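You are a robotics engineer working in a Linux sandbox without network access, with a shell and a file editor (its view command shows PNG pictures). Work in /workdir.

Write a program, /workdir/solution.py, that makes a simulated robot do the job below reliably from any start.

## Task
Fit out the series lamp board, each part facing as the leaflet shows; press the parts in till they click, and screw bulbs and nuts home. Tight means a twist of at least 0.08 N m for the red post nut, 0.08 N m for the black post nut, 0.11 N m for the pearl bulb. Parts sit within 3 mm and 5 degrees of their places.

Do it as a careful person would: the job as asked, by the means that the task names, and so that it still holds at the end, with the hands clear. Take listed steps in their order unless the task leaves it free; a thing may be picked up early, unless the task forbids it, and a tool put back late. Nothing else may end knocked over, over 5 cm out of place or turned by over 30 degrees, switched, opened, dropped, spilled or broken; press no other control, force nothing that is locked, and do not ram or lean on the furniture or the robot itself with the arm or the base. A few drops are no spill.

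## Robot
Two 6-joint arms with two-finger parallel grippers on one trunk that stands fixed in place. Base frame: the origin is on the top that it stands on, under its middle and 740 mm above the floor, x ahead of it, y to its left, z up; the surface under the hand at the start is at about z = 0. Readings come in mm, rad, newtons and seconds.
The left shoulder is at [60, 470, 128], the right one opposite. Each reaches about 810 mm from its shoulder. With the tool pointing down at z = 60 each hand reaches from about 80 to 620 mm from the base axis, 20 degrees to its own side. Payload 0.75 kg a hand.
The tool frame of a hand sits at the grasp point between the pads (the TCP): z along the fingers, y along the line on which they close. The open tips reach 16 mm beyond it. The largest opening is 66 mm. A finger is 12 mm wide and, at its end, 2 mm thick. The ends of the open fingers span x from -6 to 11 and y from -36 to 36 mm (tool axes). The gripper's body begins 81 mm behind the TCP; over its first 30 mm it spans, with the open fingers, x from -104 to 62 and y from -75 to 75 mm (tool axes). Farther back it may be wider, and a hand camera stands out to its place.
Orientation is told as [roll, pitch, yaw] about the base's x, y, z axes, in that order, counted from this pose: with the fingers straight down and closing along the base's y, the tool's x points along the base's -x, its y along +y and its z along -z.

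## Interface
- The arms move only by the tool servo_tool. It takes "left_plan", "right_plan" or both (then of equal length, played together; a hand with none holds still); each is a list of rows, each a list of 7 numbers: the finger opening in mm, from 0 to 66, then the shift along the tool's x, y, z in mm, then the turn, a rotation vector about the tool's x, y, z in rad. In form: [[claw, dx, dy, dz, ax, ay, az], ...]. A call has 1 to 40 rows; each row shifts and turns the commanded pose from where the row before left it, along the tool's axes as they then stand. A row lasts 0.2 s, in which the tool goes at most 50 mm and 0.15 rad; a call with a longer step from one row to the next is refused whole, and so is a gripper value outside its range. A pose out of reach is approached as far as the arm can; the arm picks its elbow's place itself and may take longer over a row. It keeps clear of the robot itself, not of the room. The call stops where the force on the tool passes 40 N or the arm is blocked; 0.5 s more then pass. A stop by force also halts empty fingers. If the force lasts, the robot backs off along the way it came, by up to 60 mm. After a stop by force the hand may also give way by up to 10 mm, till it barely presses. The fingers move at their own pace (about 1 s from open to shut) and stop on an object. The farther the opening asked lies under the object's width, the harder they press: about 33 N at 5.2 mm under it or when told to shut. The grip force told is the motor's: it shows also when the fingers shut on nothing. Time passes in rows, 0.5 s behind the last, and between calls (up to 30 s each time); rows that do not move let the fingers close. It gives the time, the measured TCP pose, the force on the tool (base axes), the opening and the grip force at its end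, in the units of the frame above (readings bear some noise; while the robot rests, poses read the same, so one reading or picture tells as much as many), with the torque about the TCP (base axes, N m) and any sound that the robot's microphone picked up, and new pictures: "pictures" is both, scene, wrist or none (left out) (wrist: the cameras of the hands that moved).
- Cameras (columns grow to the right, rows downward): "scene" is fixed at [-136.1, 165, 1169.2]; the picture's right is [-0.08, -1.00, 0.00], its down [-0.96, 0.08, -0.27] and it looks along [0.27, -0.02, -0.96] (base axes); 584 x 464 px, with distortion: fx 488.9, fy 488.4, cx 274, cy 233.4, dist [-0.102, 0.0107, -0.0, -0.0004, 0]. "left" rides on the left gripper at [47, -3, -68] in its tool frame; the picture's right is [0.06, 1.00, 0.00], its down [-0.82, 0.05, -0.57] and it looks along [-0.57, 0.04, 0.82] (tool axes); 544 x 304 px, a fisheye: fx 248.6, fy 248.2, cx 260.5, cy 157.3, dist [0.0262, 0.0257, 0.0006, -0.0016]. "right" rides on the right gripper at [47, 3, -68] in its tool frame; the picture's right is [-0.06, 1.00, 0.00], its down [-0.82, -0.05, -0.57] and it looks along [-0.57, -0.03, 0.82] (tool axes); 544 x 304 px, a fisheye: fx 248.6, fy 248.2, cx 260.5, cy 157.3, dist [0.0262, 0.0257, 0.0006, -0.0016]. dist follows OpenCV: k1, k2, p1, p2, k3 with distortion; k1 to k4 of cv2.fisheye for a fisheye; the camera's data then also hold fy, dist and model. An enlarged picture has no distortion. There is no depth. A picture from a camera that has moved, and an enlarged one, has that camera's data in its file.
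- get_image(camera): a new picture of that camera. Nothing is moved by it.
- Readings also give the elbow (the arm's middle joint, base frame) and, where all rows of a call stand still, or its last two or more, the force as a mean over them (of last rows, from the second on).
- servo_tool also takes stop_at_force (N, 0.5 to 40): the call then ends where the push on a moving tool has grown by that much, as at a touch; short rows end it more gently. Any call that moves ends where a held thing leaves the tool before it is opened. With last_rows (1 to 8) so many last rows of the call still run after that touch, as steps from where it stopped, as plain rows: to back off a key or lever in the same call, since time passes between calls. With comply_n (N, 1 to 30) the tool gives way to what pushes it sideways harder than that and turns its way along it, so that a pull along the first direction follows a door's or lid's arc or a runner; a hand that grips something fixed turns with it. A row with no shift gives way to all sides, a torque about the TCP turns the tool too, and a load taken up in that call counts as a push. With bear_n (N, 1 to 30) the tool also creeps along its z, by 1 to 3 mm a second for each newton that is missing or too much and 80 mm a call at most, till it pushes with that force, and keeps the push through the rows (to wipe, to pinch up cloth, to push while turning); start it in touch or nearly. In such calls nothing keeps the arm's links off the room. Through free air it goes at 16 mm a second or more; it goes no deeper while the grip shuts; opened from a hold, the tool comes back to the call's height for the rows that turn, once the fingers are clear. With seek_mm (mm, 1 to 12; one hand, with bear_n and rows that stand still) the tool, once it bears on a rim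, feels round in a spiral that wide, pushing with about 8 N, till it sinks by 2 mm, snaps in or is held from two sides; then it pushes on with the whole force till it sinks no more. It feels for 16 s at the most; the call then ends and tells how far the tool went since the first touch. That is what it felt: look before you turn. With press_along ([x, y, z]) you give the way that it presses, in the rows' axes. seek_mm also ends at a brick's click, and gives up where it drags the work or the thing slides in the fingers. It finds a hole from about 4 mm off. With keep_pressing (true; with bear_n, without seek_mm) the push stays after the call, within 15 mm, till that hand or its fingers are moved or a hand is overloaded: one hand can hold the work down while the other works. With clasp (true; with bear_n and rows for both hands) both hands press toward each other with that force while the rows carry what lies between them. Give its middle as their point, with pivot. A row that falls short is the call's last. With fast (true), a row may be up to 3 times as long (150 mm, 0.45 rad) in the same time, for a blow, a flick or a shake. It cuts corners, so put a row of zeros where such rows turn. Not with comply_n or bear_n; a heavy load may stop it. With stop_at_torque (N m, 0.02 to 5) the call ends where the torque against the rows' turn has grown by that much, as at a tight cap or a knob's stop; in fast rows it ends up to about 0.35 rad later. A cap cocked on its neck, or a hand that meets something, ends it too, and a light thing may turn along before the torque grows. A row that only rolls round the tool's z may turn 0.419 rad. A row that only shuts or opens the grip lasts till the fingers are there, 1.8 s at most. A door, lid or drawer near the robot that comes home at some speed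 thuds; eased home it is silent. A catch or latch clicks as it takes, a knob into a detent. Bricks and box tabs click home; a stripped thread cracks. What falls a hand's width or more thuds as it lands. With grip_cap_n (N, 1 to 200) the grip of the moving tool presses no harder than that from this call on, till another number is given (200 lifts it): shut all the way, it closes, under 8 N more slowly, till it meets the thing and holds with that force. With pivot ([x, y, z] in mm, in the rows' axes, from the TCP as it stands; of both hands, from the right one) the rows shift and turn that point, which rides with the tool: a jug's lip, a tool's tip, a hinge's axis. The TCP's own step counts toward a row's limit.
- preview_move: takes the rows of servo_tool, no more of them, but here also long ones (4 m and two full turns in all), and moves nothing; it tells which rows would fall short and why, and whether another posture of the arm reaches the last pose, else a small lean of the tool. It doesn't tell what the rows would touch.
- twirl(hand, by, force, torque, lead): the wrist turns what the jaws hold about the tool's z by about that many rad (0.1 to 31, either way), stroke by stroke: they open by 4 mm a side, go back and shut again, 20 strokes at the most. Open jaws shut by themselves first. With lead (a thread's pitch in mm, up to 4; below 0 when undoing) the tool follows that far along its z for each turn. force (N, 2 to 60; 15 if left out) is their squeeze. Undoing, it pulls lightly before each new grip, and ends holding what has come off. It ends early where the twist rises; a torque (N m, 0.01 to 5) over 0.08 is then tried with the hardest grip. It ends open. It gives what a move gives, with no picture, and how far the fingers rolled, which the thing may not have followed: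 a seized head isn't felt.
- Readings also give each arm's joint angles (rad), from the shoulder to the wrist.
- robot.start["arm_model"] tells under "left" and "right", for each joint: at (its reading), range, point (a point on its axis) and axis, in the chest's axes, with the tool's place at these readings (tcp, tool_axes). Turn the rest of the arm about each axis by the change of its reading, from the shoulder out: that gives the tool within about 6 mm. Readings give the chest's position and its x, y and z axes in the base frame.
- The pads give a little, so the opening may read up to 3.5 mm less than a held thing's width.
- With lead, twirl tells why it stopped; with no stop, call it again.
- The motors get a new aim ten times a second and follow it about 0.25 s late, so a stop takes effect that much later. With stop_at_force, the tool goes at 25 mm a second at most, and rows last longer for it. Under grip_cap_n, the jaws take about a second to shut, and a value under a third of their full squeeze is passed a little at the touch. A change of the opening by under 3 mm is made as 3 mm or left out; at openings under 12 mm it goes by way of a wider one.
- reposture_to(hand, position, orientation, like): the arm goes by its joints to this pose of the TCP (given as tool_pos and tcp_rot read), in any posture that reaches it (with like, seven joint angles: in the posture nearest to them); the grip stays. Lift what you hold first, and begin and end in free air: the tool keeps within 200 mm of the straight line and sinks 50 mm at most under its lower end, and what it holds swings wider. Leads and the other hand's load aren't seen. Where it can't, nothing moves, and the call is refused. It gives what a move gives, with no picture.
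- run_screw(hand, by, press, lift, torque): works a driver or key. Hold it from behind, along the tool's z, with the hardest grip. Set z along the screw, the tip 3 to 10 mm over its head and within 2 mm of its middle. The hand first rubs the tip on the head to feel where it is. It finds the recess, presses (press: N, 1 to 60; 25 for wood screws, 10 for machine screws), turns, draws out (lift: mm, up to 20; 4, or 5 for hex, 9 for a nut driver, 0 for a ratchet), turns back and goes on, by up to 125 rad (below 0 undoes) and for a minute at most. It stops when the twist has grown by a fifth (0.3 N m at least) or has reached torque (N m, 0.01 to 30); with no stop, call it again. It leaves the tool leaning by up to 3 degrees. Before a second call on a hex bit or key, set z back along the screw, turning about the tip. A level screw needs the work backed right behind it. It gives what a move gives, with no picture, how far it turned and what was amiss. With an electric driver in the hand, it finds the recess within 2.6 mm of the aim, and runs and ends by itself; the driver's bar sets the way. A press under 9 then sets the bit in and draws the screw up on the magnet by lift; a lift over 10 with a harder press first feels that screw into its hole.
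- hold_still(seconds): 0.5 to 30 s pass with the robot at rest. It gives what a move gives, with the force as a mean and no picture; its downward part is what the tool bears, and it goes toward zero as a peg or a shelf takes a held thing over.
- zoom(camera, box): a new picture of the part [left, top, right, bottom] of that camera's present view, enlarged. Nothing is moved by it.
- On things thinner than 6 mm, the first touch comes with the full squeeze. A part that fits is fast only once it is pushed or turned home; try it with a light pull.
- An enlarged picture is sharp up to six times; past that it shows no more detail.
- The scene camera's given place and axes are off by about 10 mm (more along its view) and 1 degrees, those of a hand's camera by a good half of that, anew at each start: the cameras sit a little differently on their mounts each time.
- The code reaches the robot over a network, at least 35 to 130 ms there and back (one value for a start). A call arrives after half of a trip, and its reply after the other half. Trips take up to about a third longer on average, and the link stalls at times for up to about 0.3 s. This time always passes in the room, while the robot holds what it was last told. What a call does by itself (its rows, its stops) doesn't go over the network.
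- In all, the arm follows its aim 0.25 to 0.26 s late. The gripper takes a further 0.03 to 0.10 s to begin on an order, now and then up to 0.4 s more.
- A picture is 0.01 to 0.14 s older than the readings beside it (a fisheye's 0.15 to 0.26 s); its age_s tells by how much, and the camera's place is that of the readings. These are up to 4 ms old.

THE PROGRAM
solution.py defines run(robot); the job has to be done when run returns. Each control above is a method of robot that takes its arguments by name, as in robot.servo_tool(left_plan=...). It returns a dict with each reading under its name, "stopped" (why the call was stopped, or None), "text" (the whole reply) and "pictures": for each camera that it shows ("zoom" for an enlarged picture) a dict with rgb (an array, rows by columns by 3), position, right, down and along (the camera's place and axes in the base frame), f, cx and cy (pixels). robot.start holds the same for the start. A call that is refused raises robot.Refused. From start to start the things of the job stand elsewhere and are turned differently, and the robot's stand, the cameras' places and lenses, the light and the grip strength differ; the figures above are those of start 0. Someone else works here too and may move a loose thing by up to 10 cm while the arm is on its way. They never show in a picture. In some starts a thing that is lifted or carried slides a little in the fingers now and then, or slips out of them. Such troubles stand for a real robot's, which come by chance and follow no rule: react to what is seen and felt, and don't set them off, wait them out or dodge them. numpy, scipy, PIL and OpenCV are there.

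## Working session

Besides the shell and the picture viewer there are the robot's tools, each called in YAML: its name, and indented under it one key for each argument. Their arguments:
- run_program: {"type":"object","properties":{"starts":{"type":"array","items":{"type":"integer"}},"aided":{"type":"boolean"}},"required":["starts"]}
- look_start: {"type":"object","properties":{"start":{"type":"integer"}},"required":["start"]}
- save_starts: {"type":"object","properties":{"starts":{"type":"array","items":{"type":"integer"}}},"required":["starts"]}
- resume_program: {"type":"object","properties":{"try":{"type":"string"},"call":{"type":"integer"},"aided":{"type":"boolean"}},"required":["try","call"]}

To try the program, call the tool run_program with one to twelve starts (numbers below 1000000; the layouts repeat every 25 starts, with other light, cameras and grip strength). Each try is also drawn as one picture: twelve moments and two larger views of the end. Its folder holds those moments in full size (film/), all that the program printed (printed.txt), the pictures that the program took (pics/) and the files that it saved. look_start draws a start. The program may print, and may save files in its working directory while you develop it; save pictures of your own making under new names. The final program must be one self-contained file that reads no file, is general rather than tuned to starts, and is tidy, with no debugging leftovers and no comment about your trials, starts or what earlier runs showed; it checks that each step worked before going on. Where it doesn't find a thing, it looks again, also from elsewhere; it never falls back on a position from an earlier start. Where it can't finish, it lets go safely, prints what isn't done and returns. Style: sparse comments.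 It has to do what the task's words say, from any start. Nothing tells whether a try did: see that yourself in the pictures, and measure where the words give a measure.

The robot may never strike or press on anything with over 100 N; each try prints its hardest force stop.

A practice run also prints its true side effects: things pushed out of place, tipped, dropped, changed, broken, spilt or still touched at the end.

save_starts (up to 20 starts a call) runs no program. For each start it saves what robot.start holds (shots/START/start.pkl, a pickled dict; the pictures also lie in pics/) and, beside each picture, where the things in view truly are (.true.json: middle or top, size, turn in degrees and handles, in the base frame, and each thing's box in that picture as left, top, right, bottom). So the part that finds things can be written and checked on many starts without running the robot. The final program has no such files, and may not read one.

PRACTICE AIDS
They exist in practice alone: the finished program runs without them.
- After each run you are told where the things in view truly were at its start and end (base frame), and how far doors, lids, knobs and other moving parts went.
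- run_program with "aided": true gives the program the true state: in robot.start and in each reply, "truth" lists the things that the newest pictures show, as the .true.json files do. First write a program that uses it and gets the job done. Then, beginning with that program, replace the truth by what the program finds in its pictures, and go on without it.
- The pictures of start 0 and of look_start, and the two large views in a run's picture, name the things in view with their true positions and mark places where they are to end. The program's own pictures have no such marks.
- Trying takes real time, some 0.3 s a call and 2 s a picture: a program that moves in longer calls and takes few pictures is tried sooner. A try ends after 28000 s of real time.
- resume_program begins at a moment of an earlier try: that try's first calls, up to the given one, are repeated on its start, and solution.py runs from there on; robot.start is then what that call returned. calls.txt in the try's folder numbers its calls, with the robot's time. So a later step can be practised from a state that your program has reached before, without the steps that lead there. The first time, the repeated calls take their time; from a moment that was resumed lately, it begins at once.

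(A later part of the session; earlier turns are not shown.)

```bash
cd /workdir && sed -n 700,1230p final.py
```

```text
        return self.base(x) @ self.chain.forward(bent)

    def base(self, x=None):
        x = self.x if x is None else x
        return pose(self.chain.shoulder) @ twist(x[12:18]) @ pose(-self.chain.shoulder)

    def joints(self, T):
        """The joint angles to be read when the tool truly stands at T."""
        bent = self.chain.inverse(inv(self.base()) @ T)
        q = bent - self.x[:6]
        q[1:5] -= self.x[18:] * gravity_torques(self.chain.frames(q))
        return q

    def add(self, q, frame, fit, about, floor):
        """Notes a fitted thing that stands at `frame` in the room, or in the tool's axes if q is None."""
        C = pose(about)
        seen, known = fit.T @ C, inv(frame @ C)
        cov = np.linalg.inv(fit.info + np.diag([1e-4] * 3 + [1.0] * 3)) + np.diag(np.square(floor))
        white = np.linalg.cholesky(np.linalg.inv(cov)).T

        def error(x):
            camera = self.mount(x) if q is None else self.tool(q, x) @ self.mount(x)
            return white @ untwist(known @ camera @ seen)

        self.sightings.append([error, None])
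        self.solve(len(self.sightings) < 8)

    def solve(self, afresh):
        for _ in range(3 if afresh else 1):
            H, b = np.eye(len(self.x)), -self.x / self.PRIOR
            for s in self.sightings:
                e = s[0](self.x)
                if afresh or s[1] is None:
                    s[1] = np.stack([s[0](self.x + 0.01 * d) - e for d in np.diag(self.PRIOR)], 1) * 100
                w = 1.0 if afresh else min(1.0, 4 / max(norm(e), 1e-6))
                H, b = H + w * s[1].T @ s[1], b - w * s[1].T @ e
            self.x = self.x + self.PRIOR * np.linalg.solve(H, b)


# ---------------------------------------------------------------- moving an arm

TIP = np.array([0.0, 0.0, 16.0])
FULL_STRETCH = 602.0
ROLL_FRICTION = 0.04


class Setback(Exception):
    """A step didn't work and has to be begun anew."""


class Defeat(Exception):
    """A step can't be done."""


def upright(p, yaw):
    """The tool pointing down at p; at yaw 0 its camera is on the robot's side."""
    return pose(p, turn((0, 0, yaw)) @ DOWN_AXES)


def backed_off(T, height):
    """The tool, higher by so much, with each pad still in its plane."""
    way = UP - T[2, 1] * T[:3, 1]
    return shift(*height * way / way[2]) @ T


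def rolled_like(T, other):
    return T @ flat(0, 0, yaw_of(inv(T) @ other))


def between(A, B, t):
    return pose(A[:3, 3] + t * (B[:3, 3] - A[:3, 3]), A[:3, :3] @ turn(t * rotvec(inv(A) @ B)))


class Eye:
    """A camera whose place in the room is `self.camera`."""

    def __init__(self, robot, name):
        self.robot, self.name = robot, name
        self.lens = View(robot.start["pictures"][name])

    def look(self, points=None, widest=150):
        """A new picture, enlarged round the given points of the room."""
        if points is None:
            reply = self.robot.get_image(camera=self.name)
        else:
            uv = self.lens.project(apply(inv(self.camera), points))
            lo, hi = np.maximum(uv.min(0), 0), np.minimum(uv.max(0), self.lens.size)
            half = float(np.clip((hi - lo).max() / 2, 45, widest))
            middle = np.clip((lo + hi) / 2, half, self.lens.size - half)
            reply = self.robot.zoom(camera=self.name, box=[int(v) for v in np.r_[middle - half, middle + half]])
        return View(next(iter(reply["pictures"].values())))

    def in_the_way(self):
        return []


class Arm(Eye):
    """Poses given to an arm are true ones. Its commands lead each joint by what friction and weight take."""

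    def __init__(self, robot, side):
        super().__init__(robot, side)
        self.chain, self.clicked = Chain(side), False
        self.take(robot.start)
        self.calibration = Calibration(self.chain, inv(self.read) @ self.lens.told)
        self.claw, self.aim, self.knows_fingers = 66.0, None, False
        self.sight_fingers(self.lens)

    def reading(self, key):
        return self.reply[f"{self.name}_{key}"]

    def take(self, reply):
        self.reply = reply
        rot = Rotation.from_euler("xyz", self.reading("tcp_rot")).as_matrix() @ DOWN_AXES
        self.read = pose(self.reading("tool_pos"), rot)
        self.q = self.chain.inverse(self.read)
        self.opening = self.reading("opening")
        for sound in re.findall("snap|click|pop", str(reply.get("heard"))):
            self.clicked = sound != "pop"

    def rest_at(self, aim):
        self.aim, self.heading, self.bias, self.moved = aim, np.zeros(6), np.zeros(6), np.zeros(6, bool)

    def relax(self):
        """Commands the very pose that is read, so that the arm stops pushing."""
        position, orientation, like = (self.reading(key) for key in ("tool_pos", "tcp_rot", "joint angles"))
        self.rest_at(self.read)
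        with suppress(self.robot.Refused):
            self.take(self.robot.reposture_to(hand=self.name, position=position, orientation=orientation, like=like))

    @property
    def tool(self):
        return self.calibration.tool(self.q)

    @property
    def camera(self):
        return self.tool @ self.calibration.mount()

    @property
    def shoulder(self):
        return apply(self.calibration.base(), self.chain.shoulder)

    def stretch(self, T):
        """The wrist's distance from the shoulder."""
        return norm(apply(T, -HAND * UP) - self.shoulder)

    def within_reach(self, T, limit=FULL_STRETCH, point=TIP):
        """T, leaning about a point of the tool as far as the arm's length asks for."""
        tip = apply(T, point)
        axis = unit(np.cross(tip - self.shoulder, UP))
        for _ in range(6):
            excess = self.stretch(T) - limit
            if excess < 0.2:
                break
            T = pose(tip) @ pose(rot=turn(axis * min(excess / 190, 0.2))) @ pose(-tip) @ T
        return T

    def joints(self, T):
        return self.calibration.joints(self.within_reach(T))

    def near_foot(self, T):
        return norm((T[:3, 3] - self.shoulder)[:2]) < 175

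    def raised(self, T, height):
        """T, higher by so much: straight up, but along the fingers near the arm's own foot."""
        return shift(*height * (T[:3, 2] / T[2, 2] if self.near_foot(T) else UP)) @ T

    def friction(self, q):
        """How far each joint trails a command that moves on, and how far its load bends it."""
        load = gravity_torques(self.chain.frames(q))
        band = np.array([0.003, 0.0065 + 0.0019 * abs(load[0]), 0.0075, 0.003, 0.003, 0.003])
        return band, np.r_[0, 0.0028 * load[0], 0.0015 * load[1], 0, 0, 0]

    def rows(self, start, poses, longest=(48.0, 0.145)):
        rows = []
        for goal in poses:
            step = untwist(inv(start) @ goal)
            n = int(max(norm(step[:3]) / longest[0], norm(step[3:]) / longest[1])) + 1
            way = [between(start, goal, i / n) for i in range(n + 1)]
            rows += [[self.claw] + untwist(inv(a) @ b).tolist() for a, b in zip(way, way[1:])]
            start = goal
        return rows

    def still(self, count):
        return [[self.claw, 0, 0, 0, 0, 0, 0]] * count

    def call(self, rows, **options):
        self.take(self.robot.servo_tool(**{self.name + "_plan": rows}, **options))
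        return self.reply

    def follow(self, way, rest=1, takeup=1.0):
        """Goes through the joint angles in `way`, taking up each joint's slack where it turns round."""
        if self.aim is None:
            self.relax()
        start = at = self.q
        band, sag = self.friction(start)
        lead = self.chain.inverse(self.aim) - start + sag
        heading = np.where(self.moved, self.heading, np.clip((lead - self.bias) / band, -1, 1))
        bias, commands = lead - heading * band, []
        for q in way:
            pull = np.clip((q - at) / 0.002, -1, 1)
            heading = heading + takeup * np.abs(pull) * (np.sign(pull) - heading)
            bias = bias * np.exp(-np.abs(q - at).max() / 0.3)
            band, sag = self.friction(q)
            commands.append(self.chain.forward(q + heading * band - sag + bias))
            at = q
        rows = self.rows(self.aim, commands) + self.still(rest)
        self.aim = commands[-1]
        for i in range(0, len(rows), 40):
            reply = self.call(rows[i:i + 40])
            if reply["stopped"] or "out of reach" in reply["text"]:
                self.relax()
                if reply["stopped"]:
                    raise Setback(reply["stopped"])
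                return
        self.heading, self.bias, self.moved = heading, bias, np.abs(self.q - start) > 0.008

    def line(self, T, step=30.0, start=None):
        start = self.tool if start is None else start
        d = untwist(inv(start) @ T)
        n = int(max(norm(d[:3]) / step, norm(d[3:]) / 0.12)) + 1
        return [self.joints(between(start, T, (i + 1) / n)) for i in range(n)]

    def move(self, T, step=30.0, rest=1):
        self.follow(self.line(T, step), rest)

    def miss(self, T, point=TIP, askance=0.018):
        """How far the tool's `point` is from where it would be with the tool at T, and whether the tool is askew."""
        T, tool = self.within_reach(T, point=point), self.tool
        return apply(T, point) - apply(tool, point), norm(rotvec(inv(T) @ tool)) > askance

    def mending(self, T, miss, point):
        """Joint angles that mend a small miss. Near full stretch the shoulder moves in jerks, so it is spared."""
        if self.stretch(T) < 590:
            return self.joints(shift(*miss) @ self.tool)
        free = np.eye(6)[[0, 2, 4]] * 0.001
        slopes = [apply(self.calibration.tool(self.q + step), point) - apply(self.tool, point) for step in free]
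        q = self.q + np.linalg.solve(np.transpose(slopes), miss) @ free
        return q if self.stretch(self.calibration.tool(q)) < FULL_STRETCH + 1 else self.joints(T)

    def settle(self, T, tolerance, height, tries, point=TIP, askance=0.018):
        """Nudges the tool to T; gives the miss."""
        for k in range(tries + 1):
            miss, askew = self.miss(T, point, askance)
            if k == tries or (norm(miss[:2]) < tolerance and abs(miss[2]) < height and not askew):
                return miss
            self.follow([self.joints(T) if askew else self.mending(T, miss, point)], takeup=0.6)

    def lower(self, T, beyond, *aim):
        """Goes down to T in short steps, each mending the miss of the last, and on `beyond` unless it is borne."""
        step, stuck, T = 2.8, 0, shift(z=-beyond) @ T
        miss, askew = self.miss(T, *aim)
        while miss[2] < -1.2 and stuck < (2 if miss[2] > -beyond - 2.5 else 5):
            before, rest = miss[2], shift(z=max(-miss[2] - step, 0))
            self.follow([self.joints(rest @ (T if askew else shift(*miss) @ self.tool))], takeup=0.6)
            miss, askew = self.miss(T, *aim)
            stuck = stuck + 1 if miss[2] - before < 0.7 else 0

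    def can_go(self, *poses):
        """Asks the robot whether the arm gets through these poses without meeting itself."""
        if self.aim is None:
            self.relax()
        q, way = self.chain.inverse(self.aim), []
        for T in poses:
            goal = self.joints(T)
            n = int(np.abs(goal - q).max() / 0.6) + 1
            way += [self.chain.forward(q + (goal - q) * (i + 1) / n) for i in range(n)]
            q = goal
        try:
            reply = self.robot.preview_move(**{self.name + "_plan": self.rows(self.aim, way, (1000.0, 3.0))})
        except self.robot.Refused:
            return True
        return "meet" not in reply["text"]

    def grip(self, opening):
        self.claw = float(np.clip(opening, 0, 66))
        self.call(self.still(1))

    def bear(self, force, rows=8, **options):
        """Presses straight down."""
        self.aim = None
        self.call(self.still(rows), bear_n=force, press_along=(-self.tool[2, :3]).tolist(), **options)

    @property
    def roll(self):
        """The last joint's angle, clockwise as the hand looks."""
        return self.chain.sign * self.q[5]

    def spin(self, angle, step=0.41, T=None, lead=0.0, rest=0, **options):
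        """Rolls the hand on a thread of pitch `lead`; with T, it first floats there amid the joints' slack."""
        rows, n = [], int(abs(angle) / step) + 1
        if T is not None:
            q = np.r_[self.joints(T)[:5], self.chain.inverse(self.aim)[5]]
            goal = self.chain.forward(q - self.friction(q)[1])
            rows = self.rows(self.aim, [goal])
            self.rest_at(goal)
        roll = np.array([0, 0, lead / (2 * np.pi), 0, 0, 1]) * angle
        reply = self.call(rows + [[self.claw] + (roll / n).tolist()] * n + self.still(rest), **options)
        self.rest_at(self.aim @ twist(roll))
        if reply["stopped"]:
            self.relax()
        return reply

    def sight_fingers(self, view):
        """Learns the camera's place on the hand from the fingers in a picture."""
        (fingers, T), = self.in_the_way()
        fit = max((find_pose(view, fingers, shift(z=depth) @ T, np.array([4] * 3 + [0.005] * 3), 28, about=TIP)
                   for depth in (0, -7, 7, -14, 14)), key=lambda fit: fit.score)
        if fit.score > 0.72:
            self.calibration.add(None, np.eye(4), fit, TIP, [0.3, 0.15, 0.3, 0.01, 0.005, 0.005])
            self.knows_fingers = True

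    def look(self, points=None, widest=150):
        view = super().look(points, widest)
        self.q = self.chain.inverse(view.told @ inv(self.calibration.told_mount))
        return view

    def in_the_way(self):
        return [(Shape(finger_solids(self.opening), 0.7), inv(self.calibration.mount()))]


# ---------------------------------------------------------------- keeping clear

class Block:
    """An obstacle: a box of half sizes `half`, grown sideways by `radius`."""

    def __init__(self, T, half, radius=0.0):
        self.T, self.half, self.radius = T, np.array(half, float), radius
        self.extent = np.abs(T[:3, :3]) @ (self.half + [radius, radius, 0])

    def distance(self, points):
        d = np.abs((points - self.T[:3, 3]) @ self.T[:3, :3]) - self.half
        side = np.hypot(*np.maximum(d[:, :2], 0).T) + np.minimum(d[:, :2].max(1), 0) - self.radius
        return np.hypot(np.maximum(side, 0), np.maximum(d[:, 2], 0)) + np.minimum(np.maximum(side, d[:, 2]), 0)


def block_round(corners, T, round_):
    lo, hi = corners.min(0), corners.max(0)
    half = (hi - lo) / 2
    return Block(T @ pose(lo + half), half * UP, half[0]) if round_ else Block(T @ pose(lo + half), half)


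def blocks_of(solids, T):
    return [block_round(s.rings.reshape(-1, 3), T, len(s.rings[0]) > 4) for s in solids if np.ptp(s.rings[..., 2]) > 1]


def post(p, radius, height):
    return Block(shift(p[0], p[1], height / 2), UP * height / 2, radius)


def gap(points, blocks, enough=30.0):
    """The least distance between the points and the blocks, as far as it matters."""
    lo, hi = points.min(0), points.max(0)
    for block in blocks:
        centre = block.T[:3, 3]
        if (np.maximum(lo - centre, centre - hi) - block.extent).max() < enough:
            enough = min(enough, float(block.distance(points).min()))
    return enough


@lru_cache
def hand_points(opening):
    """Points on the hand's surface, in the tool's axes."""
    points = []
    for back in (0, 5, 10, 16, 23, 31, 40, 50, 62, 78, 97):
        for x in np.linspace(-1, 1, 3 + back // 30) * (6 + 0.28 * back) + 2.5:
            for y in (0.1 * back, 2 + 0.445 * back):
                points += [(x, s * (opening / 2 + y), 16 - back) for s in (1, -1)]
    rim = [(62, 0), (62, 25), (30, 45), (25, 75), (0, 75), (-25, 75), (-35, 35), (-70, 25), (-104, 20), (-104, 0)]
    points += [(x, s * y, z) for x, y in rim for s in (1, -1) for z in (-81, -111, -150)]
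    points += [(47, 0, -55), (65, 0, -62), (0, 0, -81), (-50, 0, -81)]
    return np.r_[np.array(points, float), ring(100, -190, n=8), ring(100, -240, n=8)]


def stoop(T):
    """The cost of the hand's body coming near the table."""
    points = hand_points(66.0)
    height = apply(T, points[points[:, 2] < -50])[:, 2].min()
    return 3 * max(12 - height, 0) if height > 4 else np.inf


def foot_gap(arm, T):
    """How far the robot reckons the hand to be from the arm's foot: by its readings, and with the fingers wide open."""
    points = apply(arm.chain.forward(arm.joints(T)), hand_points(66.0))
    return gap(points, [Block(shift(*arm.chain.shoulder[:2], 49), UP * 27, 103)], 40.0)


class Thing:
    """A loose thing as it was last seen."""

    def __init__(self, kind, T, quality=1.0, fit=None):
        self.kind, self.T, self.quality, self.fit = kind, T, quality, fit

    @property
    def floor(self):
        """The level on which it rests."""
        return TOP if self.kind.lowest(self.T) > TOP / 2 else 0.0

    @property
    def middle(self):
        return apply(self.T, self.kind.middle)

    @property
    def standing(self):
        """Whether it stands upright on the table."""
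        return self.T[2, 2] > 0.99 and not self.floor

    def block(self):
        return block_round(self.kind.corners, self.T, self.kind.round)


# ---------------------------------------------------------------- finding things in a picture

TABLE = np.array([[-70.0, -610.0], [680.0, 610.0]])


def on_plane(view, camera, uv, z=0.0):
    """Where the pixels' rays meet the level z; far away for rays that miss it."""
    rays = view.rays(uv) @ camera[:3, :3].T
    return camera[:3, 3] + rays * ((z - camera[2, 3]) / np.minimum(rays[:, 2], -1e-3))[:, None]


def from_above(view, camera, z, cell):
    """The picture laid out on the level z over the table: its colours, which cells are in view, and their places."""
    x, y = np.meshgrid(*(np.arange(a, b, cell) for a, b in TABLE.T), indexing="ij")
    places = np.stack([x, y, np.full_like(x, z)], -1)
    P = apply(inv(camera), places)
    uv = view.project(P)
    return view.sample(uv), view.inside(uv) & (P[..., 2] > 0.3 * np.linalg.norm(P, axis=-1)), places


def table_colour(view, camera):
    colours, seen, _ = from_above(view, camera, 0.0, 8.0)
    colours = colours[seen]
    grey = colours[(colours.max(1) < 1.45 * colours.min(1)) & (colours.mean(1) > 55) & (colours.mean(1) < 200)]
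    return np.median(grey, 0) if len(grey) > 20 else PALETTE[MATERIAL["table"]]


def find_board(view, camera, shape, others=()):
    """The board's fit in the camera's axes, sought all over the table by the colour of its wood."""
    cell = 5.0
    colours, seen, places = from_above(view, camera, TOP, cell)
    r, g, b = np.moveaxis(colours / table_colour(view, camera), -1, 0)
    wood = seen & (r > 1.25 * g) & (r > 1.4 * b) & (r < 2.6 * g)
    bare = seen & (np.abs(np.log((r + 0.01) / (b + 0.01))) < 0.15) & (g > 0.7) & (g < 1.3)
    votes = wood.astype(np.float32) - bare
    grid = np.stack(np.meshgrid(*[np.arange(-42, 43) * cell] * 2, indexing="ij"), -1)
    best = (0.0, np.eye(4))
    for yaw in np.arange(0, np.pi, np.pi / 60):
        inside = (np.abs(grid @ turn((0, 0, yaw))[:2, :2]) < (180, 100)).all(-1)
        total = cv2.filter2D(votes, -1, inside.astype(np.float32), borderType=cv2.BORDER_CONSTANT)
        k = np.unravel_index(total.argmax(), total.shape)
        if total[k] > best[0]:
            best = (total[k], flat(*places[k][:2], yaw))
    guesses = [inv(camera) @ best[1] @ flat(0, 0, yaw) for yaw in (0, np.pi)]
    reach = 45 * view.f[0] / max(norm(guesses[0][:3, 3]), 100)
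    fits = [find_pose(view, shape, T, np.array([30, 30, 20, 0.03, 0.03, 0.08]), reach, others, about=(0, 0, TOP))
            for T in guesses]
    return max(fits, key=lambda fit: fit.score)


def find_leaflet(view, camera):
    """The leaflet's pose by the white of its lower and side margins, and how plainly they show."""
    light = (view.image / table_colour(view, camera)).min(2)
    lean = twist([0, 0, 0, 0, np.pi / 6, 0])
    along, up = np.linspace(-200, 200, 25), np.linspace(10, 200, 12)
    border = [((y, 4), (y, -10)) for y in along] + [((s * 206, z), (s * 220, z)) for z in up for s in (1, -1)]
    border = apply(lean, np.pad(np.array(border), ((0, 0), (0, 0), (1, 0))))
    x, y = np.meshgrid(np.arange(380, 680, 5.0), np.arange(-330, 330, 5.0))
    spots = np.c_[x.ravel(), y.ravel(), np.zeros(x.size)]
    best = (0.0, None)
    for yaw in np.linspace(-0.08, 0.08, 5):
        uv = view.project(apply(inv(camera), spots[:, None, None] + border @ turn((0, 0, yaw)).T))
        u, v = np.moveaxis(np.clip(np.round(uv), 0, view.size - 1).astype(int), -1, 0)
        inner, outer = np.moveaxis(light[v, u], -1, 0)
        score = (np.clip((inner - outer) / 0.3, -0.3, 1) * (inner > 1.25) * view.inside(uv).all(-1)).mean(1)
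        if score.max() > best[0]:
            best = (float(score.max()), flat(*spots[score.argmax(), :2], yaw))
    return best


HUE_OF = {"white": "light", "cream": "light", "black": "dark", "bore": "dark", "red": "red", "teal": "teal",
          "beech": "yellow"}
LOOKS = {**HUE_OF, "pit": "dark", "well": "dark"}


def levels(view, camera):
    """The picture's colours as multiples of the table's nearby."""
    level = view.image / table_colour(view, camera)
    mean = level.mean(2)
    bare = (level.max(2) < 1.2 * level.min(2)) & (mean > 0.65) & (mean < 1.25)
    small = cv2.resize(np.dstack([mean * bare, bare]).astype(np.float32), (32, 32), interpolation=cv2.INTER_AREA)
    small = cv2.GaussianBlur(small, (0, 0), 2.5)
    return level / cv2.resize((small[..., 0] + 0.02) / (small[..., 1] + 0.02), tuple(view.size))[..., None]


def hues(level, lax=0.0):
    """Masks of the parts' colours; lax ones allow for glare and shade."""
    r, g, b = np.moveaxis(level, -1, 0)
    return {"light": (level.min(-1) > 1.22 - 0.22 * lax) & (r < 1.3 * g),
            "dark": (level.max(-1) < 0.66 + 0.34 * lax) & ((g < 1.35 * r) & (r < 1.5 * g) | (lax > 0)),
            "red": (r > (1.9 - 0.72 * lax) * g) & (r > 0.6 - 0.3 * lax),
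            "teal": np.minimum(g, b) > (1.3 - 0.15 * lax) * r,
            "yellow": (g > 1.3 * b) & (r > 1.08 * g) & (r < 1.5 * g)}


def likeness(view, level, kind, T, others, cells=72):
    """How well a thing's colours show where the pose T puts them, and nowhere round about."""
    uv = view.project(apply(T, kind.shape.points))
    if view.inside(uv, 0).mean() < 0.85:
        return 0.0
    pad = 0.2 * np.ptp(uv, axis=0).min()
    grid = np.stack(np.meshgrid(*np.linspace(uv.min(0) - pad, uv.max(0) + pad, cells).T), -1).reshape(-1, 2)
    rays = view.rays(grid)
    depth, material, normal = kind.shape.cast(inv(T)[:3, 3], rays @ T[:3, :3])
    lit = (normal @ (view.told[2, :3] @ T[:3, :3]) > 0.5) & (normal @ T[2, :3] < -0.3)
    plain = view.inside(grid, 0)
    for other, To in others:
        plain &= other.cast(inv(To)[:3, 3], rays @ To[:3, :3])[0] >= depth
    if plain[material >= 0].sum() < 0.6 * (material >= 0).sum():
        return 0.0
    colours = level[tuple(np.clip(np.round(grid), 0, view.size - 1).astype(int).T[::-1])]
    masks, shares = hues(colours, 1.0), []
    masks["dark"] |= colours.max(1) < 0.75 * np.percentile(colours.max(1), 90)
    for name, hue in HUE_OF.items():
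        own = ndimage.binary_erosion((material == MATERIAL[name]).reshape(cells, -1)).ravel()
        own &= plain & lit
        if own.sum() >= 3:
            stains = hues(colours)["dark"][own].mean() if name == "white" else 0.0
            shares.append(masks[hue][own].mean() - 4 * stains)
    outside = plain & ~ndimage.binary_dilation((material >= 0).reshape(cells, -1), iterations=2).ravel()
    spill = hues(colours, -0.6 * (kind.hue == "dark"))[kind.hue][outside].sum() / max((material >= 0).sum(), 1)
```

```bash
cd /workdir && sed -n 1370,1900p final.py
```

```text
    def __init__(self, T, width, depth, lean, cost, play=16):
        self.T, self.width, self.depth, self.lean, self.cost = T, width, depth, lean, cost
        self.opening = min(66.0, round(width + play))


def leaning(lean):
    return turn((0, lean, 0)) @ DOWN_AXES


@lru_cache
def grasps_of(kind):
    """The grasps from above of an upright part; it rocks least when held square and across its long side."""
    grasps, widest = [], max(width for _, width, _, _ in kind.grips)
    for turned, width, height, depth in kind.grips:
        for lean in (0, 0.2, -0.2, 0.4, -0.4):
            rise = 0.0 if kind is BULB else max(0.0, depth * (np.cos(lean) - 1) + 5 * abs(np.sin(lean)))
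            T = flat(0, 0, turned, height + rise) @ pose(rot=leaning(lean))
            T = T @ shift(0 if kind.thread else -2, 0, depth - TIP[2])
            cost = 60 * abs(lean) + 1.2 * max(depth - 14, 0) + 1.2 * (widest - width)
            grasps.append(Grasp(T, width, depth, lean, cost))
    return grasps


def pinches(thing, outward):
    """The lines on which the fingers may close on a thing as it lies: point, direction and width."""
    kind, rot = thing.kind, thing.T[:3, :3]
    _, width, height, _ = kind.grips[0]
    point, side = apply(thing.T, UP * height), np.cross(UP, rot[:, 2])
    if not kind.round:
        lines = [(point, rot @ (-np.sin(turned), np.cos(turned), 0), width) for turned, width, _, _ in kind.grips]
    elif norm(side) < 0.2:
        lines = [(point, turn(UP * k * np.pi / 8) @ np.cross(UP, outward), width) for k in range(16)]
    else:
        swings = (0, 0.3, -0.3, 0.6, -0.6) if kind is BULB else (0,)
        lines = [(point, s * turn(UP * swing) @ unit(side), width) for swing in swings for s in (1, -1)]
    lines += [(thing.middle, s * rot[:, 2], kind.size[2]) for s in (1, -1) if kind is not BULB]
    return [line for line in lines if abs(line[1][2]) < 0.8]


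def grasps_as_it_lies(thing, outward):
    kind, rot = thing.kind, thing.T[:3, :3]
    depth, grasps = kind.grips[0][3], []
    for point, line, width in pinches(thing, outward):
        x, tips = unit(np.cross(line, UP)), hand_points(round(width + 8))
        axis = np.abs(x @ rot).argmax()
        slack = 3 * x if kind.round else rot[:, axis] * np.clip(kind.size[axis] / 2 - 11, 3, 25)
        for slide, lean in product((0, 1, -1), np.arange(-9, 10) * 0.1):
            T = pose(point + slide * slack, np.c_[x, line, np.cross(x, line)] @ leaning(lean))
            T = T @ shift(-2, 0, depth - TIP[2])
            rise = max(0.0, thing.floor + 2 - apply(T, tips[tips[:, 2] > 0])[:, 2].min())
            if rise < 6.5:
                G = inv(thing.T) @ backed_off(T, rise)
                cost = 30 * lean ** 2 + 4 * rise + 60 * abs(line[2]) + 25 * abs(slide)
                cost += 600 * (rise > 5) + 600 * max(abs(line[2]) - 0.45, 0)
                grasps += [Grasp(G, width, depth, lean, cost, 20), Grasp(G, width, depth, lean, cost + 25, 9)]
    return grasps


def ways_down(thing, grasp):
    """The turns in which a thing so held may be let go, each with its cost: upright, halfway there, or as it lay."""
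    kind, up = thing.kind, grasp.T[2, :3]
    ways = [(0 if thing.standing else 550, thing.T[:3, :3])]
    if abs(up[1]) < 0.6 and not thing.standing:
        erect = np.arctan2(up[0], -up[2])
        leans = [(120 * abs(share), erect + share * kind.tipping) for share in np.linspace(-0.6, 0.6, 9)]
        if thing.T[2, 2] < -0.6:
            leans += [(200 + 600 * more, erect + s * (1.3 + more)) for s in (1, -1) for more in np.arange(9) * 0.05]
        for cost, lean in leans:
            if abs(wrap(lean)) < (0.95 if cost < 200 else 1.15):
                rot = turn((np.arcsin(up[1]), 0, 0)) @ leaning(lean) @ grasp.T[:3, :3].T
                ways.append((cost + 30 * wrap(lean) ** 2 + 100 * abs(up[1]), rot))
    return ways


class Route:
    """One carry: an arm, its grasp, and the part's pose at the end; its purpose is to fit, relay or rescue the part."""

    def __init__(self, cost, arm, grasp, goal, purpose):
        self.cost, self.arm, self.grasp, self.goal, self.purpose = cost, arm, grasp, goal, purpose


class Room:
    """What is known to stand where."""

    def __init__(self, arms):
        self.arms = arms
        self.board = self.leaflet = None
        self.things, self.fitted, self.shunned = [], [], []
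        self.solids = board_solids()
        self.shape = Shape(self.solids, 2.0, bears=True)

    def add_fitted(self, kind, place):
        self.fitted.append((kind, place))
        self.solids += [s.moved(flat(*place, 0, kind.seat)) for s in kind.shape.solids]
        self.shape = Shape(self.solids, 2.0, bears=True)

    def blocks(self, without=None):
        """All obstacles but the robot itself; the board's body comes first."""
        blocks = [] if self.board is None else blocks_of(self.solids, self.board)
        if self.leaflet is not None:
            blocks += [Block(self.leaflet @ twist([0, 0, 0, 0, np.pi / 6, 0]) @ shift(z=150), (4, 214, 152)),
                       Block(self.leaflet @ shift(100, 0, 40), (80, 214, 40))]
        return blocks + [thing.block() for thing in self.things if thing is not without]

    def is_table(self, p):
        """Whether a point lies over the open table."""
        x, y, _ = (np.inf,) * 3 if self.leaflet is None else apply(inv(self.leaflet), p)
        return x < -22 or abs(y) > 215

    @property
    def mast(self):
        return np.mean([arm.shoulder for arm in self.arms], 0) - (60, 0, 0)

    def own_blocks(self):
        feet = [post(arm.shoulder, radius, height) for arm in self.arms for radius, height in ((100, 70), (60, 170))]
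        return feet + [post(self.mast, 52, 70), post(self.mast, 28, 900)]

    def rate(self, arm, T, opening, blocks, own, ground=0.0, least=3.0, ample=14.0):
        """The cost of standing at T: infinite where the arm can't, or where the hand would touch something."""
        stretch = arm.stretch(T)
        if stretch > FULL_STRETCH - 2:
            return np.inf
        points = apply(T, hand_points(opening))
        if points[:, 2].min() < ground + 0.5:
            return np.inf
        clear = gap(points, blocks, ample)
        if clear < least:
            return np.inf
        q = arm.calibration.joints(T)
        margin = np.minimum(q - JOINT_RANGE[:, 0], JOINT_RANGE[:, 1] - q).min()
        clear_of_self = gap(points, own, 26.0)
        if margin < 0.16 or q[4] < 0.25 or clear_of_self < 4:
            return np.inf
        if clear_of_self < 26 or arm.near_foot(T):
            clear_of_self = min([clear_of_self] + [foot_gap(arm, arm.raised(T, h)) - 13 for h in (0, 35)])
        if clear_of_self < (4 if least > 0 else -5):
            return np.inf
        return (60 * (1 - clear / ample) ** 2 + 0.15 * (26 - clear_of_self) ** 2 + 0.025 * max(stretch - 560, 0) ** 2
                + 1.5 * abs(q[5]))

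    def rate_place(self, arm, kind, place, H, width):
        """The cost of holding a part at its place, with its pose H in the tool's axes, and that pose of the part."""
        own, blocks = self.own_blocks(), self.blocks()[1:]
        best = (np.inf, None)
        for yaw in np.arange(0, 6.28, kind.period or np.pi / 8):
            S = self.board @ flat(*place, yaw, kind.seat)
            T = S @ inv(H)
            excess = arm.stretch(shift(z=kind.entry - kind.seat) @ T) - FULL_STRETCH
            if excess < (20 if kind.thread else 1):
                T = arm.within_reach(T, FULL_STRETCH - 3) if kind.thread else T
                cost = self.rate(arm, T, min(width + 8, 66.0), blocks, own, TOP, 0.3, 5.0)
                cost += (1 if kind.thread else 8) * max(excess + 12, 0) + 11 * max(excess, 0)
                best = min(best, (cost, S), key=lambda entry: entry[0])
        return best

    def endings(self, kind, place):
        """The routes that end at a place of the board, cheapest first, without their beginnings."""
        routes, known = [], {}
        for arm in self.arms:
            for grasp in grasps_of(kind):
                if kind.thread and grasp.lean:
                    continue
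                key = (arm, grasp.depth if kind.thread else grasp)
                if key not in known:
                    known[key] = grasp, self.rate_place(arm, kind, place, inv(grasp.T), grasp.width)
                first, (cost, S) = known[key]
                if cost < np.inf:
                    cost += grasp.cost + 600 * grasp.lean ** 2
                    routes.append(Route(cost, arm, grasp, S @ first.T @ inv(grasp.T), "fit"))
        return sorted(routes, key=lambda route: route.cost)

    def direct_routes(self, thing, endings):
        blocks, own, routes = self.blocks(thing), self.own_blocks(), []
        for end in endings:
            T = thing.T @ end.grasp.T
            cost = self.rate(end.arm, T, end.grasp.opening, blocks, own)
            if cost < np.inf:
                spin = abs(end.arm.joints(T)[5] - end.arm.joints(end.goal @ end.grasp.T)[5])
                routes.append(Route(cost + end.cost + spin, end.arm, end.grasp, end.goal, "fit"))
        return sorted(routes, key=lambda route: route.cost)

    def free_spots(self, thing, arms):
        """Empty spots of the table, the handiest for all the given arms first."""
        x, y = np.meshgrid(np.arange(0, 480, 20.0), np.arange(-500, 501, 20.0))
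        spots = np.c_[x.ravel(), y.ravel(), np.full(x.size, 8.0)]
        clear = np.min([block.distance(spots) for block in self.blocks(thing) + self.own_blocks()], 0)
        clear -= thing.kind.size[:2].min() / 2
        reach = np.array([np.linalg.norm(spots[:, :2] - arm.shoulder[:2], axis=1) for arm in arms])
        cost = (np.maximum(reach.max(0) - 540, 0) + np.maximum(260 - reach.min(0), 0) + 1.5 * np.maximum(55 - clear, 0)
                + 0.03 * np.linalg.norm(spots[:, :2] - thing.T[:2, 3], axis=1))
        return [spots[k, :2] for k in np.argsort(cost) if clear[k] > 18 and reach[:, k].max() < 680]

    def relay_routes(self, thing, endings):
        """Routes that stand the thing on the table, where one of the endings can take it up."""
        kind, blocks, own = thing.kind, self.blocks(thing), self.own_blocks()
        beginnings = [(self.rate(arm, thing.T @ grasp.T, grasp.opening, blocks, own) + grasp.cost, arm, grasp)
                      for arm in self.arms for grasp in grasps_of(kind)]
        beginnings = sorted((b for b in beginnings if b[0] < np.inf), key=lambda b: b[0])
        routes = []
        for first in self.arms:
            for second in self.arms:
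                begins = [b for b in beginnings if b[1] is first][:14]
                ends = [end for end in endings if end.arm is second][:16]
                if not begins or not ends:
                    continue
                for k, spot in enumerate(self.free_spots(thing, (first, second))[:60]):
                    if k >= 8 and min((r.cost for r in routes), default=np.inf) < begins[0][0] + ends[0].cost + 20 + k:
                        break
                    for yaw in HOURS:
                        Q = flat(*spot, yaw)
                        if gap(apply(Q, kind.shape.points[::6]), blocks + own, 15.0) < 15:
                            continue
                        a, grasp = self.cheapest(first, Q, [(b[0], b[2]) for b in begins], blocks, own)
                        if a < np.inf:
                            b, _ = self.cheapest(second, Q, [(end.cost, end.grasp) for end in ends], blocks, own)
                            if b < np.inf:
                                routes.append(Route(a + b, first, grasp, Q, "relay"))
        return sorted(routes, key=lambda route: route.cost)

    def rescue_routes(self, thing, least):
        """Routes that take a thing up, however it lies, and set it down on a roomy spot, upright if that can be."""
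        kind, blocks, own, floor = thing.kind, self.blocks(thing), self.own_blocks(), thing.floor
        plans, routes = [], []
        for arm in self.arms:
            for grasp in grasps_as_it_lies(thing, unit((thing.middle - arm.shoulder) * (1, 1, 0))):
                T = thing.T @ grasp.T
                cost = grasp.cost + stoop(T)
                cost += 60 * sum(norm((inv(T) @ other)[:3, :3] - np.eye(3)) < 0.4 for other in self.shunned)
                if cost < np.inf:
                    cost += self.rate(arm, T, grasp.opening, blocks[bool(floor):], own, floor - 1, least, 8.0)
                for more, rot in ways_down(thing, grasp) if cost < np.inf else ():
                    plans.append((cost + more + stoop(kind.lying(rot, 0, 0, 0) @ grasp.T), arm, grasp, rot))
        spots = {arm: self.free_spots(thing, [arm])[:60:3] for arm in self.arms}
        plans = sorted((plan for plan in plans if plan[0] < np.inf), key=lambda plan: plan[0])
        for cost, arm, grasp, rot in plans[:40]:
            goals = (kind.lying(turn(UP * yaw) @ rot, *spot, 0) for spot in spots[arm] for yaw in HOURS)
            for Q in goals:
                more = self.rate(arm, Q @ grasp.T, min(66.0, grasp.opening + 8), blocks, own, -3, 8.0)
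                if more < 12 and gap(apply(Q, kind.whole.points[::6]), blocks + own, 20.0) >= 20:
                    routes.append(Route(cost + more, arm, grasp, Q, "rescue"))
                    break
            if len(routes) >= 8:
                break
        return sorted(routes, key=lambda route: route.cost)

    def cheapest(self, arm, P, offers, blocks, own):
        """The least of the offers (cost, grasp), sorted by cost, with the cost of that grasp at P added."""
        best = (np.inf, None)
        for cost, grasp in offers:
            if cost >= best[0]:
                break
            total = cost + self.rate(arm, P @ grasp.T, grasp.opening, blocks, own, least=8.0)
            best = min(best, (total, grasp), key=lambda entry: entry[0])
        return best

    def crossing(self, arm, goal, load=None):
        """Joint angles that lead up, across and down to `goal`; `load` holds points of what is carried."""
        points = hand_points(max(round(arm.opening), round(arm.claw)))
        points = points if load is None else np.r_[points, load]
        blocks, start, best = self.blocks(), arm.tool, (-np.inf, None)
        own = self.own_blocks()
        pace = 1.0 if load is None else 0.55
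        for floor, draw in CROSSINGS:
            lifted = [arm.raised(T, max(0, floor - apply(T, points)[:, 2].min())) for T in (start, goal)]
            a, b = (arm.joints(T) for T in lifted)
            middle = arm.calibration.tool((a + b) / 2)
            inward = -draw * unit((middle[:3, 3] - arm.shoulder) * (1, 1, 0))
            bulge = arm.joints(shift(*inward) @ middle) - (a + b) / 2
            n = int(max(np.abs(b - a).max() / 0.125, np.abs(b - a)[:3].sum() / (0.1 * pace))) + 2
            steps = np.cumsum(np.r_[0.5, np.ones(n - 2), 0.5]) / (n - 1)
            across = [a + t * (b - a) + np.sin(np.pi * t) * bulge * (draw > 0) for t in steps]
            swept = [apply(arm.calibration.tool(q), points) for q in across]
            ends = min(gap(swept[0], own, 24.0), gap(swept[-1], own, 24.0))
            clear = min(min(gap(p, blocks, 24.0), gap(p, own, 24.0) - ends + 24, p[:, 2].min() - 58) for p in swept)
            if clear > best[0]:
                best = (clear, arm.line(lifted[0], 40 * pace) + across + arm.line(goal, 20.0, lifted[1]))
            if clear >= 20:
                break
        return best[1]


# ---------------------------------------------------------------- looking round

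CELLS = np.stack(np.meshgrid(np.arange(-20, 601, 20.0), np.arange(-580, 581, 20.0), [0.0], indexing="ij"), -1)[:, :, 0]


def gaze(eye, target, yaw, mount):
    """The tool, turned by about `yaw`, with its camera at `eye` and the target in view beyond the fingertips."""
    R = upright(eye, yaw)[:3, :3]
    sight, wanted = R @ (-np.sin(0.3), 0, np.cos(0.3)), unit(np.asarray(target, float) - eye)
    axis = np.cross(sight, wanted)
    R = turn(unit(axis) * min(np.arctan2(norm(axis), sight @ wanted), 0.55)) @ R
    return pose(eye - R @ mount[:3, 3], R)


def bearing(v):
    return float(np.arctan2(v[1], v[0]))


def around(p, radius):
    return ring(2 * radius, p[2], p[0], p[1], 8)


class Scout:
    """Moves the arms about and keeps track of what stands where."""

    def __init__(self, robot):
        self.robot = robot
        self.scene = Eye(robot, "scene")
        self.scene.camera = self.scene.lens.told
        self.arms = [Arm(robot, "left"), Arm(robot, "right")]
        self.room = Room(self.arms)
        self.working = self.load = self.sought = None
        self.hints, self.mistaken, self.has_bearings = [], [], False

    # ---- getting about

    def cross(self, arm, goal, rest):
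        carried = self.load.points if self.load and self.load.arm is arm else None
        arm.follow(self.room.crossing(arm, goal, carried), rest)

    def park(self, arm):
        self.cross(arm, upright(arm.shoulder + (250, -30 * arm.chain.sign, 130), 0), 1)

    def make_way(self, arm):
        if self.working not in (None, arm):
            self.park(self.working)
        self.working = arm

    def travel(self, arm, goal):
        self.make_way(arm)
        self.cross(arm, goal, 2)

    # ---- the board

    def fixed_shapes(self, eye):
        """The board, the leaflet, the robot's feet and the fingers in a camera's axes."""
        shapes = [(self.room.shape, self.room.board), (LEAFLET, self.room.leaflet), (MAST, shift(*self.room.mast[:2]))]
        shapes += [(FOOT, shift(*arm.shoulder[:2])) for arm in self.arms]
        return [(shape, inv(eye.camera) @ T) for shape, T in shapes if T is not None] + eye.in_the_way()

    def locate_board(self):
        """Finds the board and the leaflet; the room's axes are laid so that the board stands flat where it is seen."""
        view = self.scene.look()
        fit = find_board(view, self.scene.camera, self.room.shape)
        if fit.score > 0.35:
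            seen = self.scene.camera @ fit.T
            close = self.scene.look(apply(seen, rect(390, 230, TOP)))
            finer = fit_pose(close, self.room.shape, fit.T, np.array([30, 30, 20, 0.02, 0.02, 0.08]), 6,
                             inv(self.scene.camera) @ flat(*seen[:2, 3], yaw_of(seen)), about=(0, 0, TOP))
            self.room.board = flat(*seen[:2, 3], yaw_of(seen))
            self.scene.camera = self.room.board @ inv(finer.T)
        plain, leaflet = find_leaflet(view, self.scene.camera)
        self.room.leaflet = leaflet if plain > 0.45 else None

    def follow_board(self):
        """Looks from afar where the board has got to."""
        self.make_way(None)
        room, camera = self.room, self.scene.camera
        view = self.scene.look(around(room.board[:3, 3], 330))
        fit = find_board(view, camera, room.shape)
        seen = camera @ fit.T
        fit = fit_pose(view, room.shape, fit.T, np.array([30, 30, 0.5, 0.002, 0.002, 0.08]), 6,
                       inv(camera) @ levelled(seen, 0.0), about=(0, 0, TOP))
        if fit.score > 0.35:
            room.board = levelled(camera @ fit.T, 0.0)

    def sight_board(self, arm, reach, spread):
        """The board's fit in a hand's picture, and the point of the board under the hand."""
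        view, load = arm.look(), self.load
        if not (arm.knows_fingers or load):
            arm.sight_fingers(view)
        about = np.r_[np.clip(apply(inv(self.room.board), arm.tool[:3, 3])[:2], (-170, -90), (170, 90)), TOP]
        others = arm.in_the_way() + ([(load.kind.shape, inv(arm.camera) @ load.T)] if load else [])
        T = inv(arm.camera) @ self.room.board
        fit = find_pose(view, self.room.shape, T, np.array(spread), reach, others, about=about)
        return fit, about

    def note_board(self, arm, fit, about):
        arm.calibration.add(arm.q, self.room.board, fit, about, [0.25] * 3 + [0.0015] * 3)

    def calibrate(self, arm):
        """Learns the arm's errors from its fingers and from the board, seen in several postures."""
        room, mount = self.room, arm.calibration.mount()
        centre = np.array([280.0, 0.0, TOP]) if room.board is None else apply(room.board, UP * TOP)
        way = unit((centre - arm.shoulder) * (1, 1, 0))
        self.travel(arm, gaze(arm.shoulder + 330 * way + 250 * UP, centre, bearing(way), mount))
        view = arm.look()
        if not arm.knows_fingers:
            arm.sight_fingers(view)
        fit = find_board(view, arm.camera, room.shape, arm.in_the_way())
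        if fit.score > 0.35:
            if room.board is None:
                seen = arm.camera @ fit.T
                room.board = flat(*seen[:2, 3], yaw_of(seen))
            self.note_board(arm, fit, UP * TOP)
        if room.board is None:
            return
        if room.leaflet is None:
            plain, leaflet = find_leaflet(view, arm.camera)
            room.leaflet = leaflet if plain > 0.35 else None
        centre = apply(room.board, UP * TOP)
        near = apply(room.board, np.r_[np.clip(apply(inv(room.board), arm.shoulder)[:2], (-130, -50), (130, 50)), TOP])
        way, inward, side = unit((near - arm.shoulder) * (1, 1, 0)), bearing(centre - near), arm.chain.sign
        out = min(norm((near - arm.shoulder)[:2]), 480)
        far = unit((centre - arm.shoulder) * (1, 1, 0)) * min(norm((centre - arm.shoulder)[:2]), 540)
        for T in (upright(arm.shoulder + out * way + 15 * UP, inward - 1.2 * side),
                  upright(arm.shoulder + far + 15 * UP, bearing(far) - 1.9 * side),
                  upright(arm.shoulder + out * way + 35 * UP, inward + 1.0 * side),
                  gaze(arm.shoulder + 190 * way + 95 * UP, near, bearing(way), mount)):
            self.travel(arm, T)
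            fit, about = self.sight_board(arm, 36, [10, 10, 10, 0.04, 0.04, 0.04])
            if fit.score > 0.42 and fit.count > 150:
                self.note_board(arm, fit, about)

    def get_bearings(self):
        for arm in self.arms:
            self.park(arm)
        self.locate_board()
        for arm in self.arms:
            self.calibrate(arm)
        self.has_bearings = self.room.board is not None

    # ---- the loose things

    def surplus(self, kind):
        """How many more of a kind are known than there have to be."""
        known = [thing.kind for thing in self.room.things] + [kind for kind, _ in self.room.fitted]
        return known.count(kind) - max(len(kind.places), 1)

    def lacking(self, kinds):
        return [kind for kind in kinds if self.surplus(kind) < 0]

    @property
    def missing(self):
        return self.sought is not None and self.surplus(self.sought) < 0

    def trusted(self, least):
        """The things seen plainly; while a part is missing, it may pass for one of a kind that is too numerous."""
        return [thing for thing in self.room.things
                if thing.quality > least and not (self.missing and self.surplus(thing.kind) > 0)]

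    def note(self, thing):
        """Of two sightings at one spot the better is kept."""
        room = self.room
        rivals = [other for other in room.things if norm((other.middle - thing.middle)[:2]) < 22]
        better = self.trusted(thing.quality) if thing.kind is self.sought else room.things
        if not any(other.quality >= thing.quality and other in better for other in rivals):
            room.things = [other for other in room.things if other not in rivals] + [thing]

    def note_things(self, eye, view):
        """Notes the new things in a picture, and hints of where the part sought may lie."""
        room, camera, others = self.room, eye.camera, self.fixed_shapes(eye)
        level = levels(view, camera)
        for thing in find_things(view, camera, level, others, self.trusted(0.68)):
            if thing.quality > 0.52 and room.is_table(thing.middle):
                self.note(thing)
        if self.missing:
            hints = find_fallen(view, camera, level, others, self.trusted(0.6), self.sought, room.board)
            self.hints += [hint for hint in hints if room.is_table(hint.middle)]

    def scan(self, eye, spot, radius):
        """Looks round a spot of the table; gives the cells of the table that need no further look."""
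        view = eye.look(around(spot, radius))
        self.note_things(eye, view)
        pixels = view.project(apply(inv(eye.camera), CELLS))
        clear = ~covered(view, self.fixed_shapes(eye))
        if eye is self.scene:
            level = levels(view, eye.camera)
            clear &= (np.abs(level - 0.98) < 0.2).all(2)
        clear = cv2.erode(clear.astype(np.uint8), np.ones((9, 9) if eye is self.scene else (41, 41)))
        u, v = np.moveaxis(np.clip(pixels, 0, view.size - 1).astype(int), -1, 0)
        return view.inside(pixels, 30) & (clear[v, u] > 0)

    def scan_by_hand(self, spot, turned=0.0, height=370.0):
        """Looks at a spot from high up and aslant, since dark things glare when seen from straight above."""
        arm = min(self.arms, key=lambda arm: norm(arm.shoulder[:2] - spot[:2]) - 40 * (arm is self.working))
        foot, over = arm.shoulder * (1, 1, 0), height - spot[2]
        for swing in turned + np.array([0, 0.7, -0.7, 1.4, -1.4, 2.0, -2.0]) if abs(turned) < 1 else (turned, -turned):
            yaw = bearing(spot - foot) + np.clip(swing, -2.2, 2.2)
            eye = apply(flat(*spot[:2], yaw), (-0.32 * over, 0, 0))
            if norm(eye - foot) > 190 and norm(eye) > 210 and eye[0] > 0:
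                break
        eye = foot + unit(eye - foot) * np.clip(norm(eye - foot), 190, 560 - 0.43 * height)
        eye[0] = max(eye[0], np.sqrt(max(210 ** 2 - eye[1] ** 2, 0)))
        for z in height + np.arange(0, 200, 25):
            T = gaze(eye + z * UP, spot, yaw, arm.calibration.mount())
            if gap(apply(arm.within_reach(T), hand_points(66.0)), self.room.blocks() + self.room.own_blocks()) > 20:
                break
        arm.claw = 66.0
        self.travel(arm, T)
        return self.scan(arm, spot, 0.5 * over - 15 * (over < 220))

    def examine(self, hint):
        """Looks closely where the part sought seems to lie; it has to be plain, or the same from two sides."""
        seen = []
        for k, turned in enumerate((0.0, 1.3, -1.3)):
            earlier = list(self.hints)
            self.scan_by_hand(hint.middle, turned, hint.floor + 190 + 0.4 * hint.kind.size[0])
            near = [new for new in self.hints[len(earlier):] if norm(new.middle - hint.middle) < 40]
            self.hints = earlier + [new for new in self.hints[len(earlier):] if new.quality > 0.55 and new not in near]
            if not self.missing or (k and not seen and not near):
                break
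            if near:
                hint = max(near, key=lambda new: new.quality)
                same = [old for old in seen
                        if norm(old.middle - hint.middle) < 8 and abs(old.T[:3, 2] @ hint.T[:3, 2]) > 0.9]
                if hint.quality > 0.68 or same:
                    best = max(same + [hint], key=lambda thing: thing.quality)
                    return self.note(Thing(best.kind, levelled(best.T, 0.0) if best.standing else best.T))
                seen.append(hint)
        self.mistaken.append(hint.middle)

    def follow_hints(self, least, count):
        for _ in range(count):
            self.hints = [hint for hint in self.hints if all(norm(hint.middle - spot) > 18 for spot in self.mistaken)]
            self.hints.sort(key=lambda hint: hint.quality)
            if self.missing and self.hints and self.hints[-1].quality > least:
                self.examine(self.hints.pop())
        if not self.missing:
            self.hints = []

    def search(self, spot, heights=(270.0, 400.0)):
        """Looks for the part that has gone astray: round a spot first, then on the board and all over the table."""
        for middle, height in [(spot, height) for height in heights] + [(self.room.board[:3, 3], 400.0)]:
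            self.follow_hints(0.5, 2)
            if self.missing:
                self.scan_by_hand(middle * (1, 1, 0), height=height)
        self.follow_hints(0.3, 3)
        if self.missing:
            self.survey([self.sought])
```

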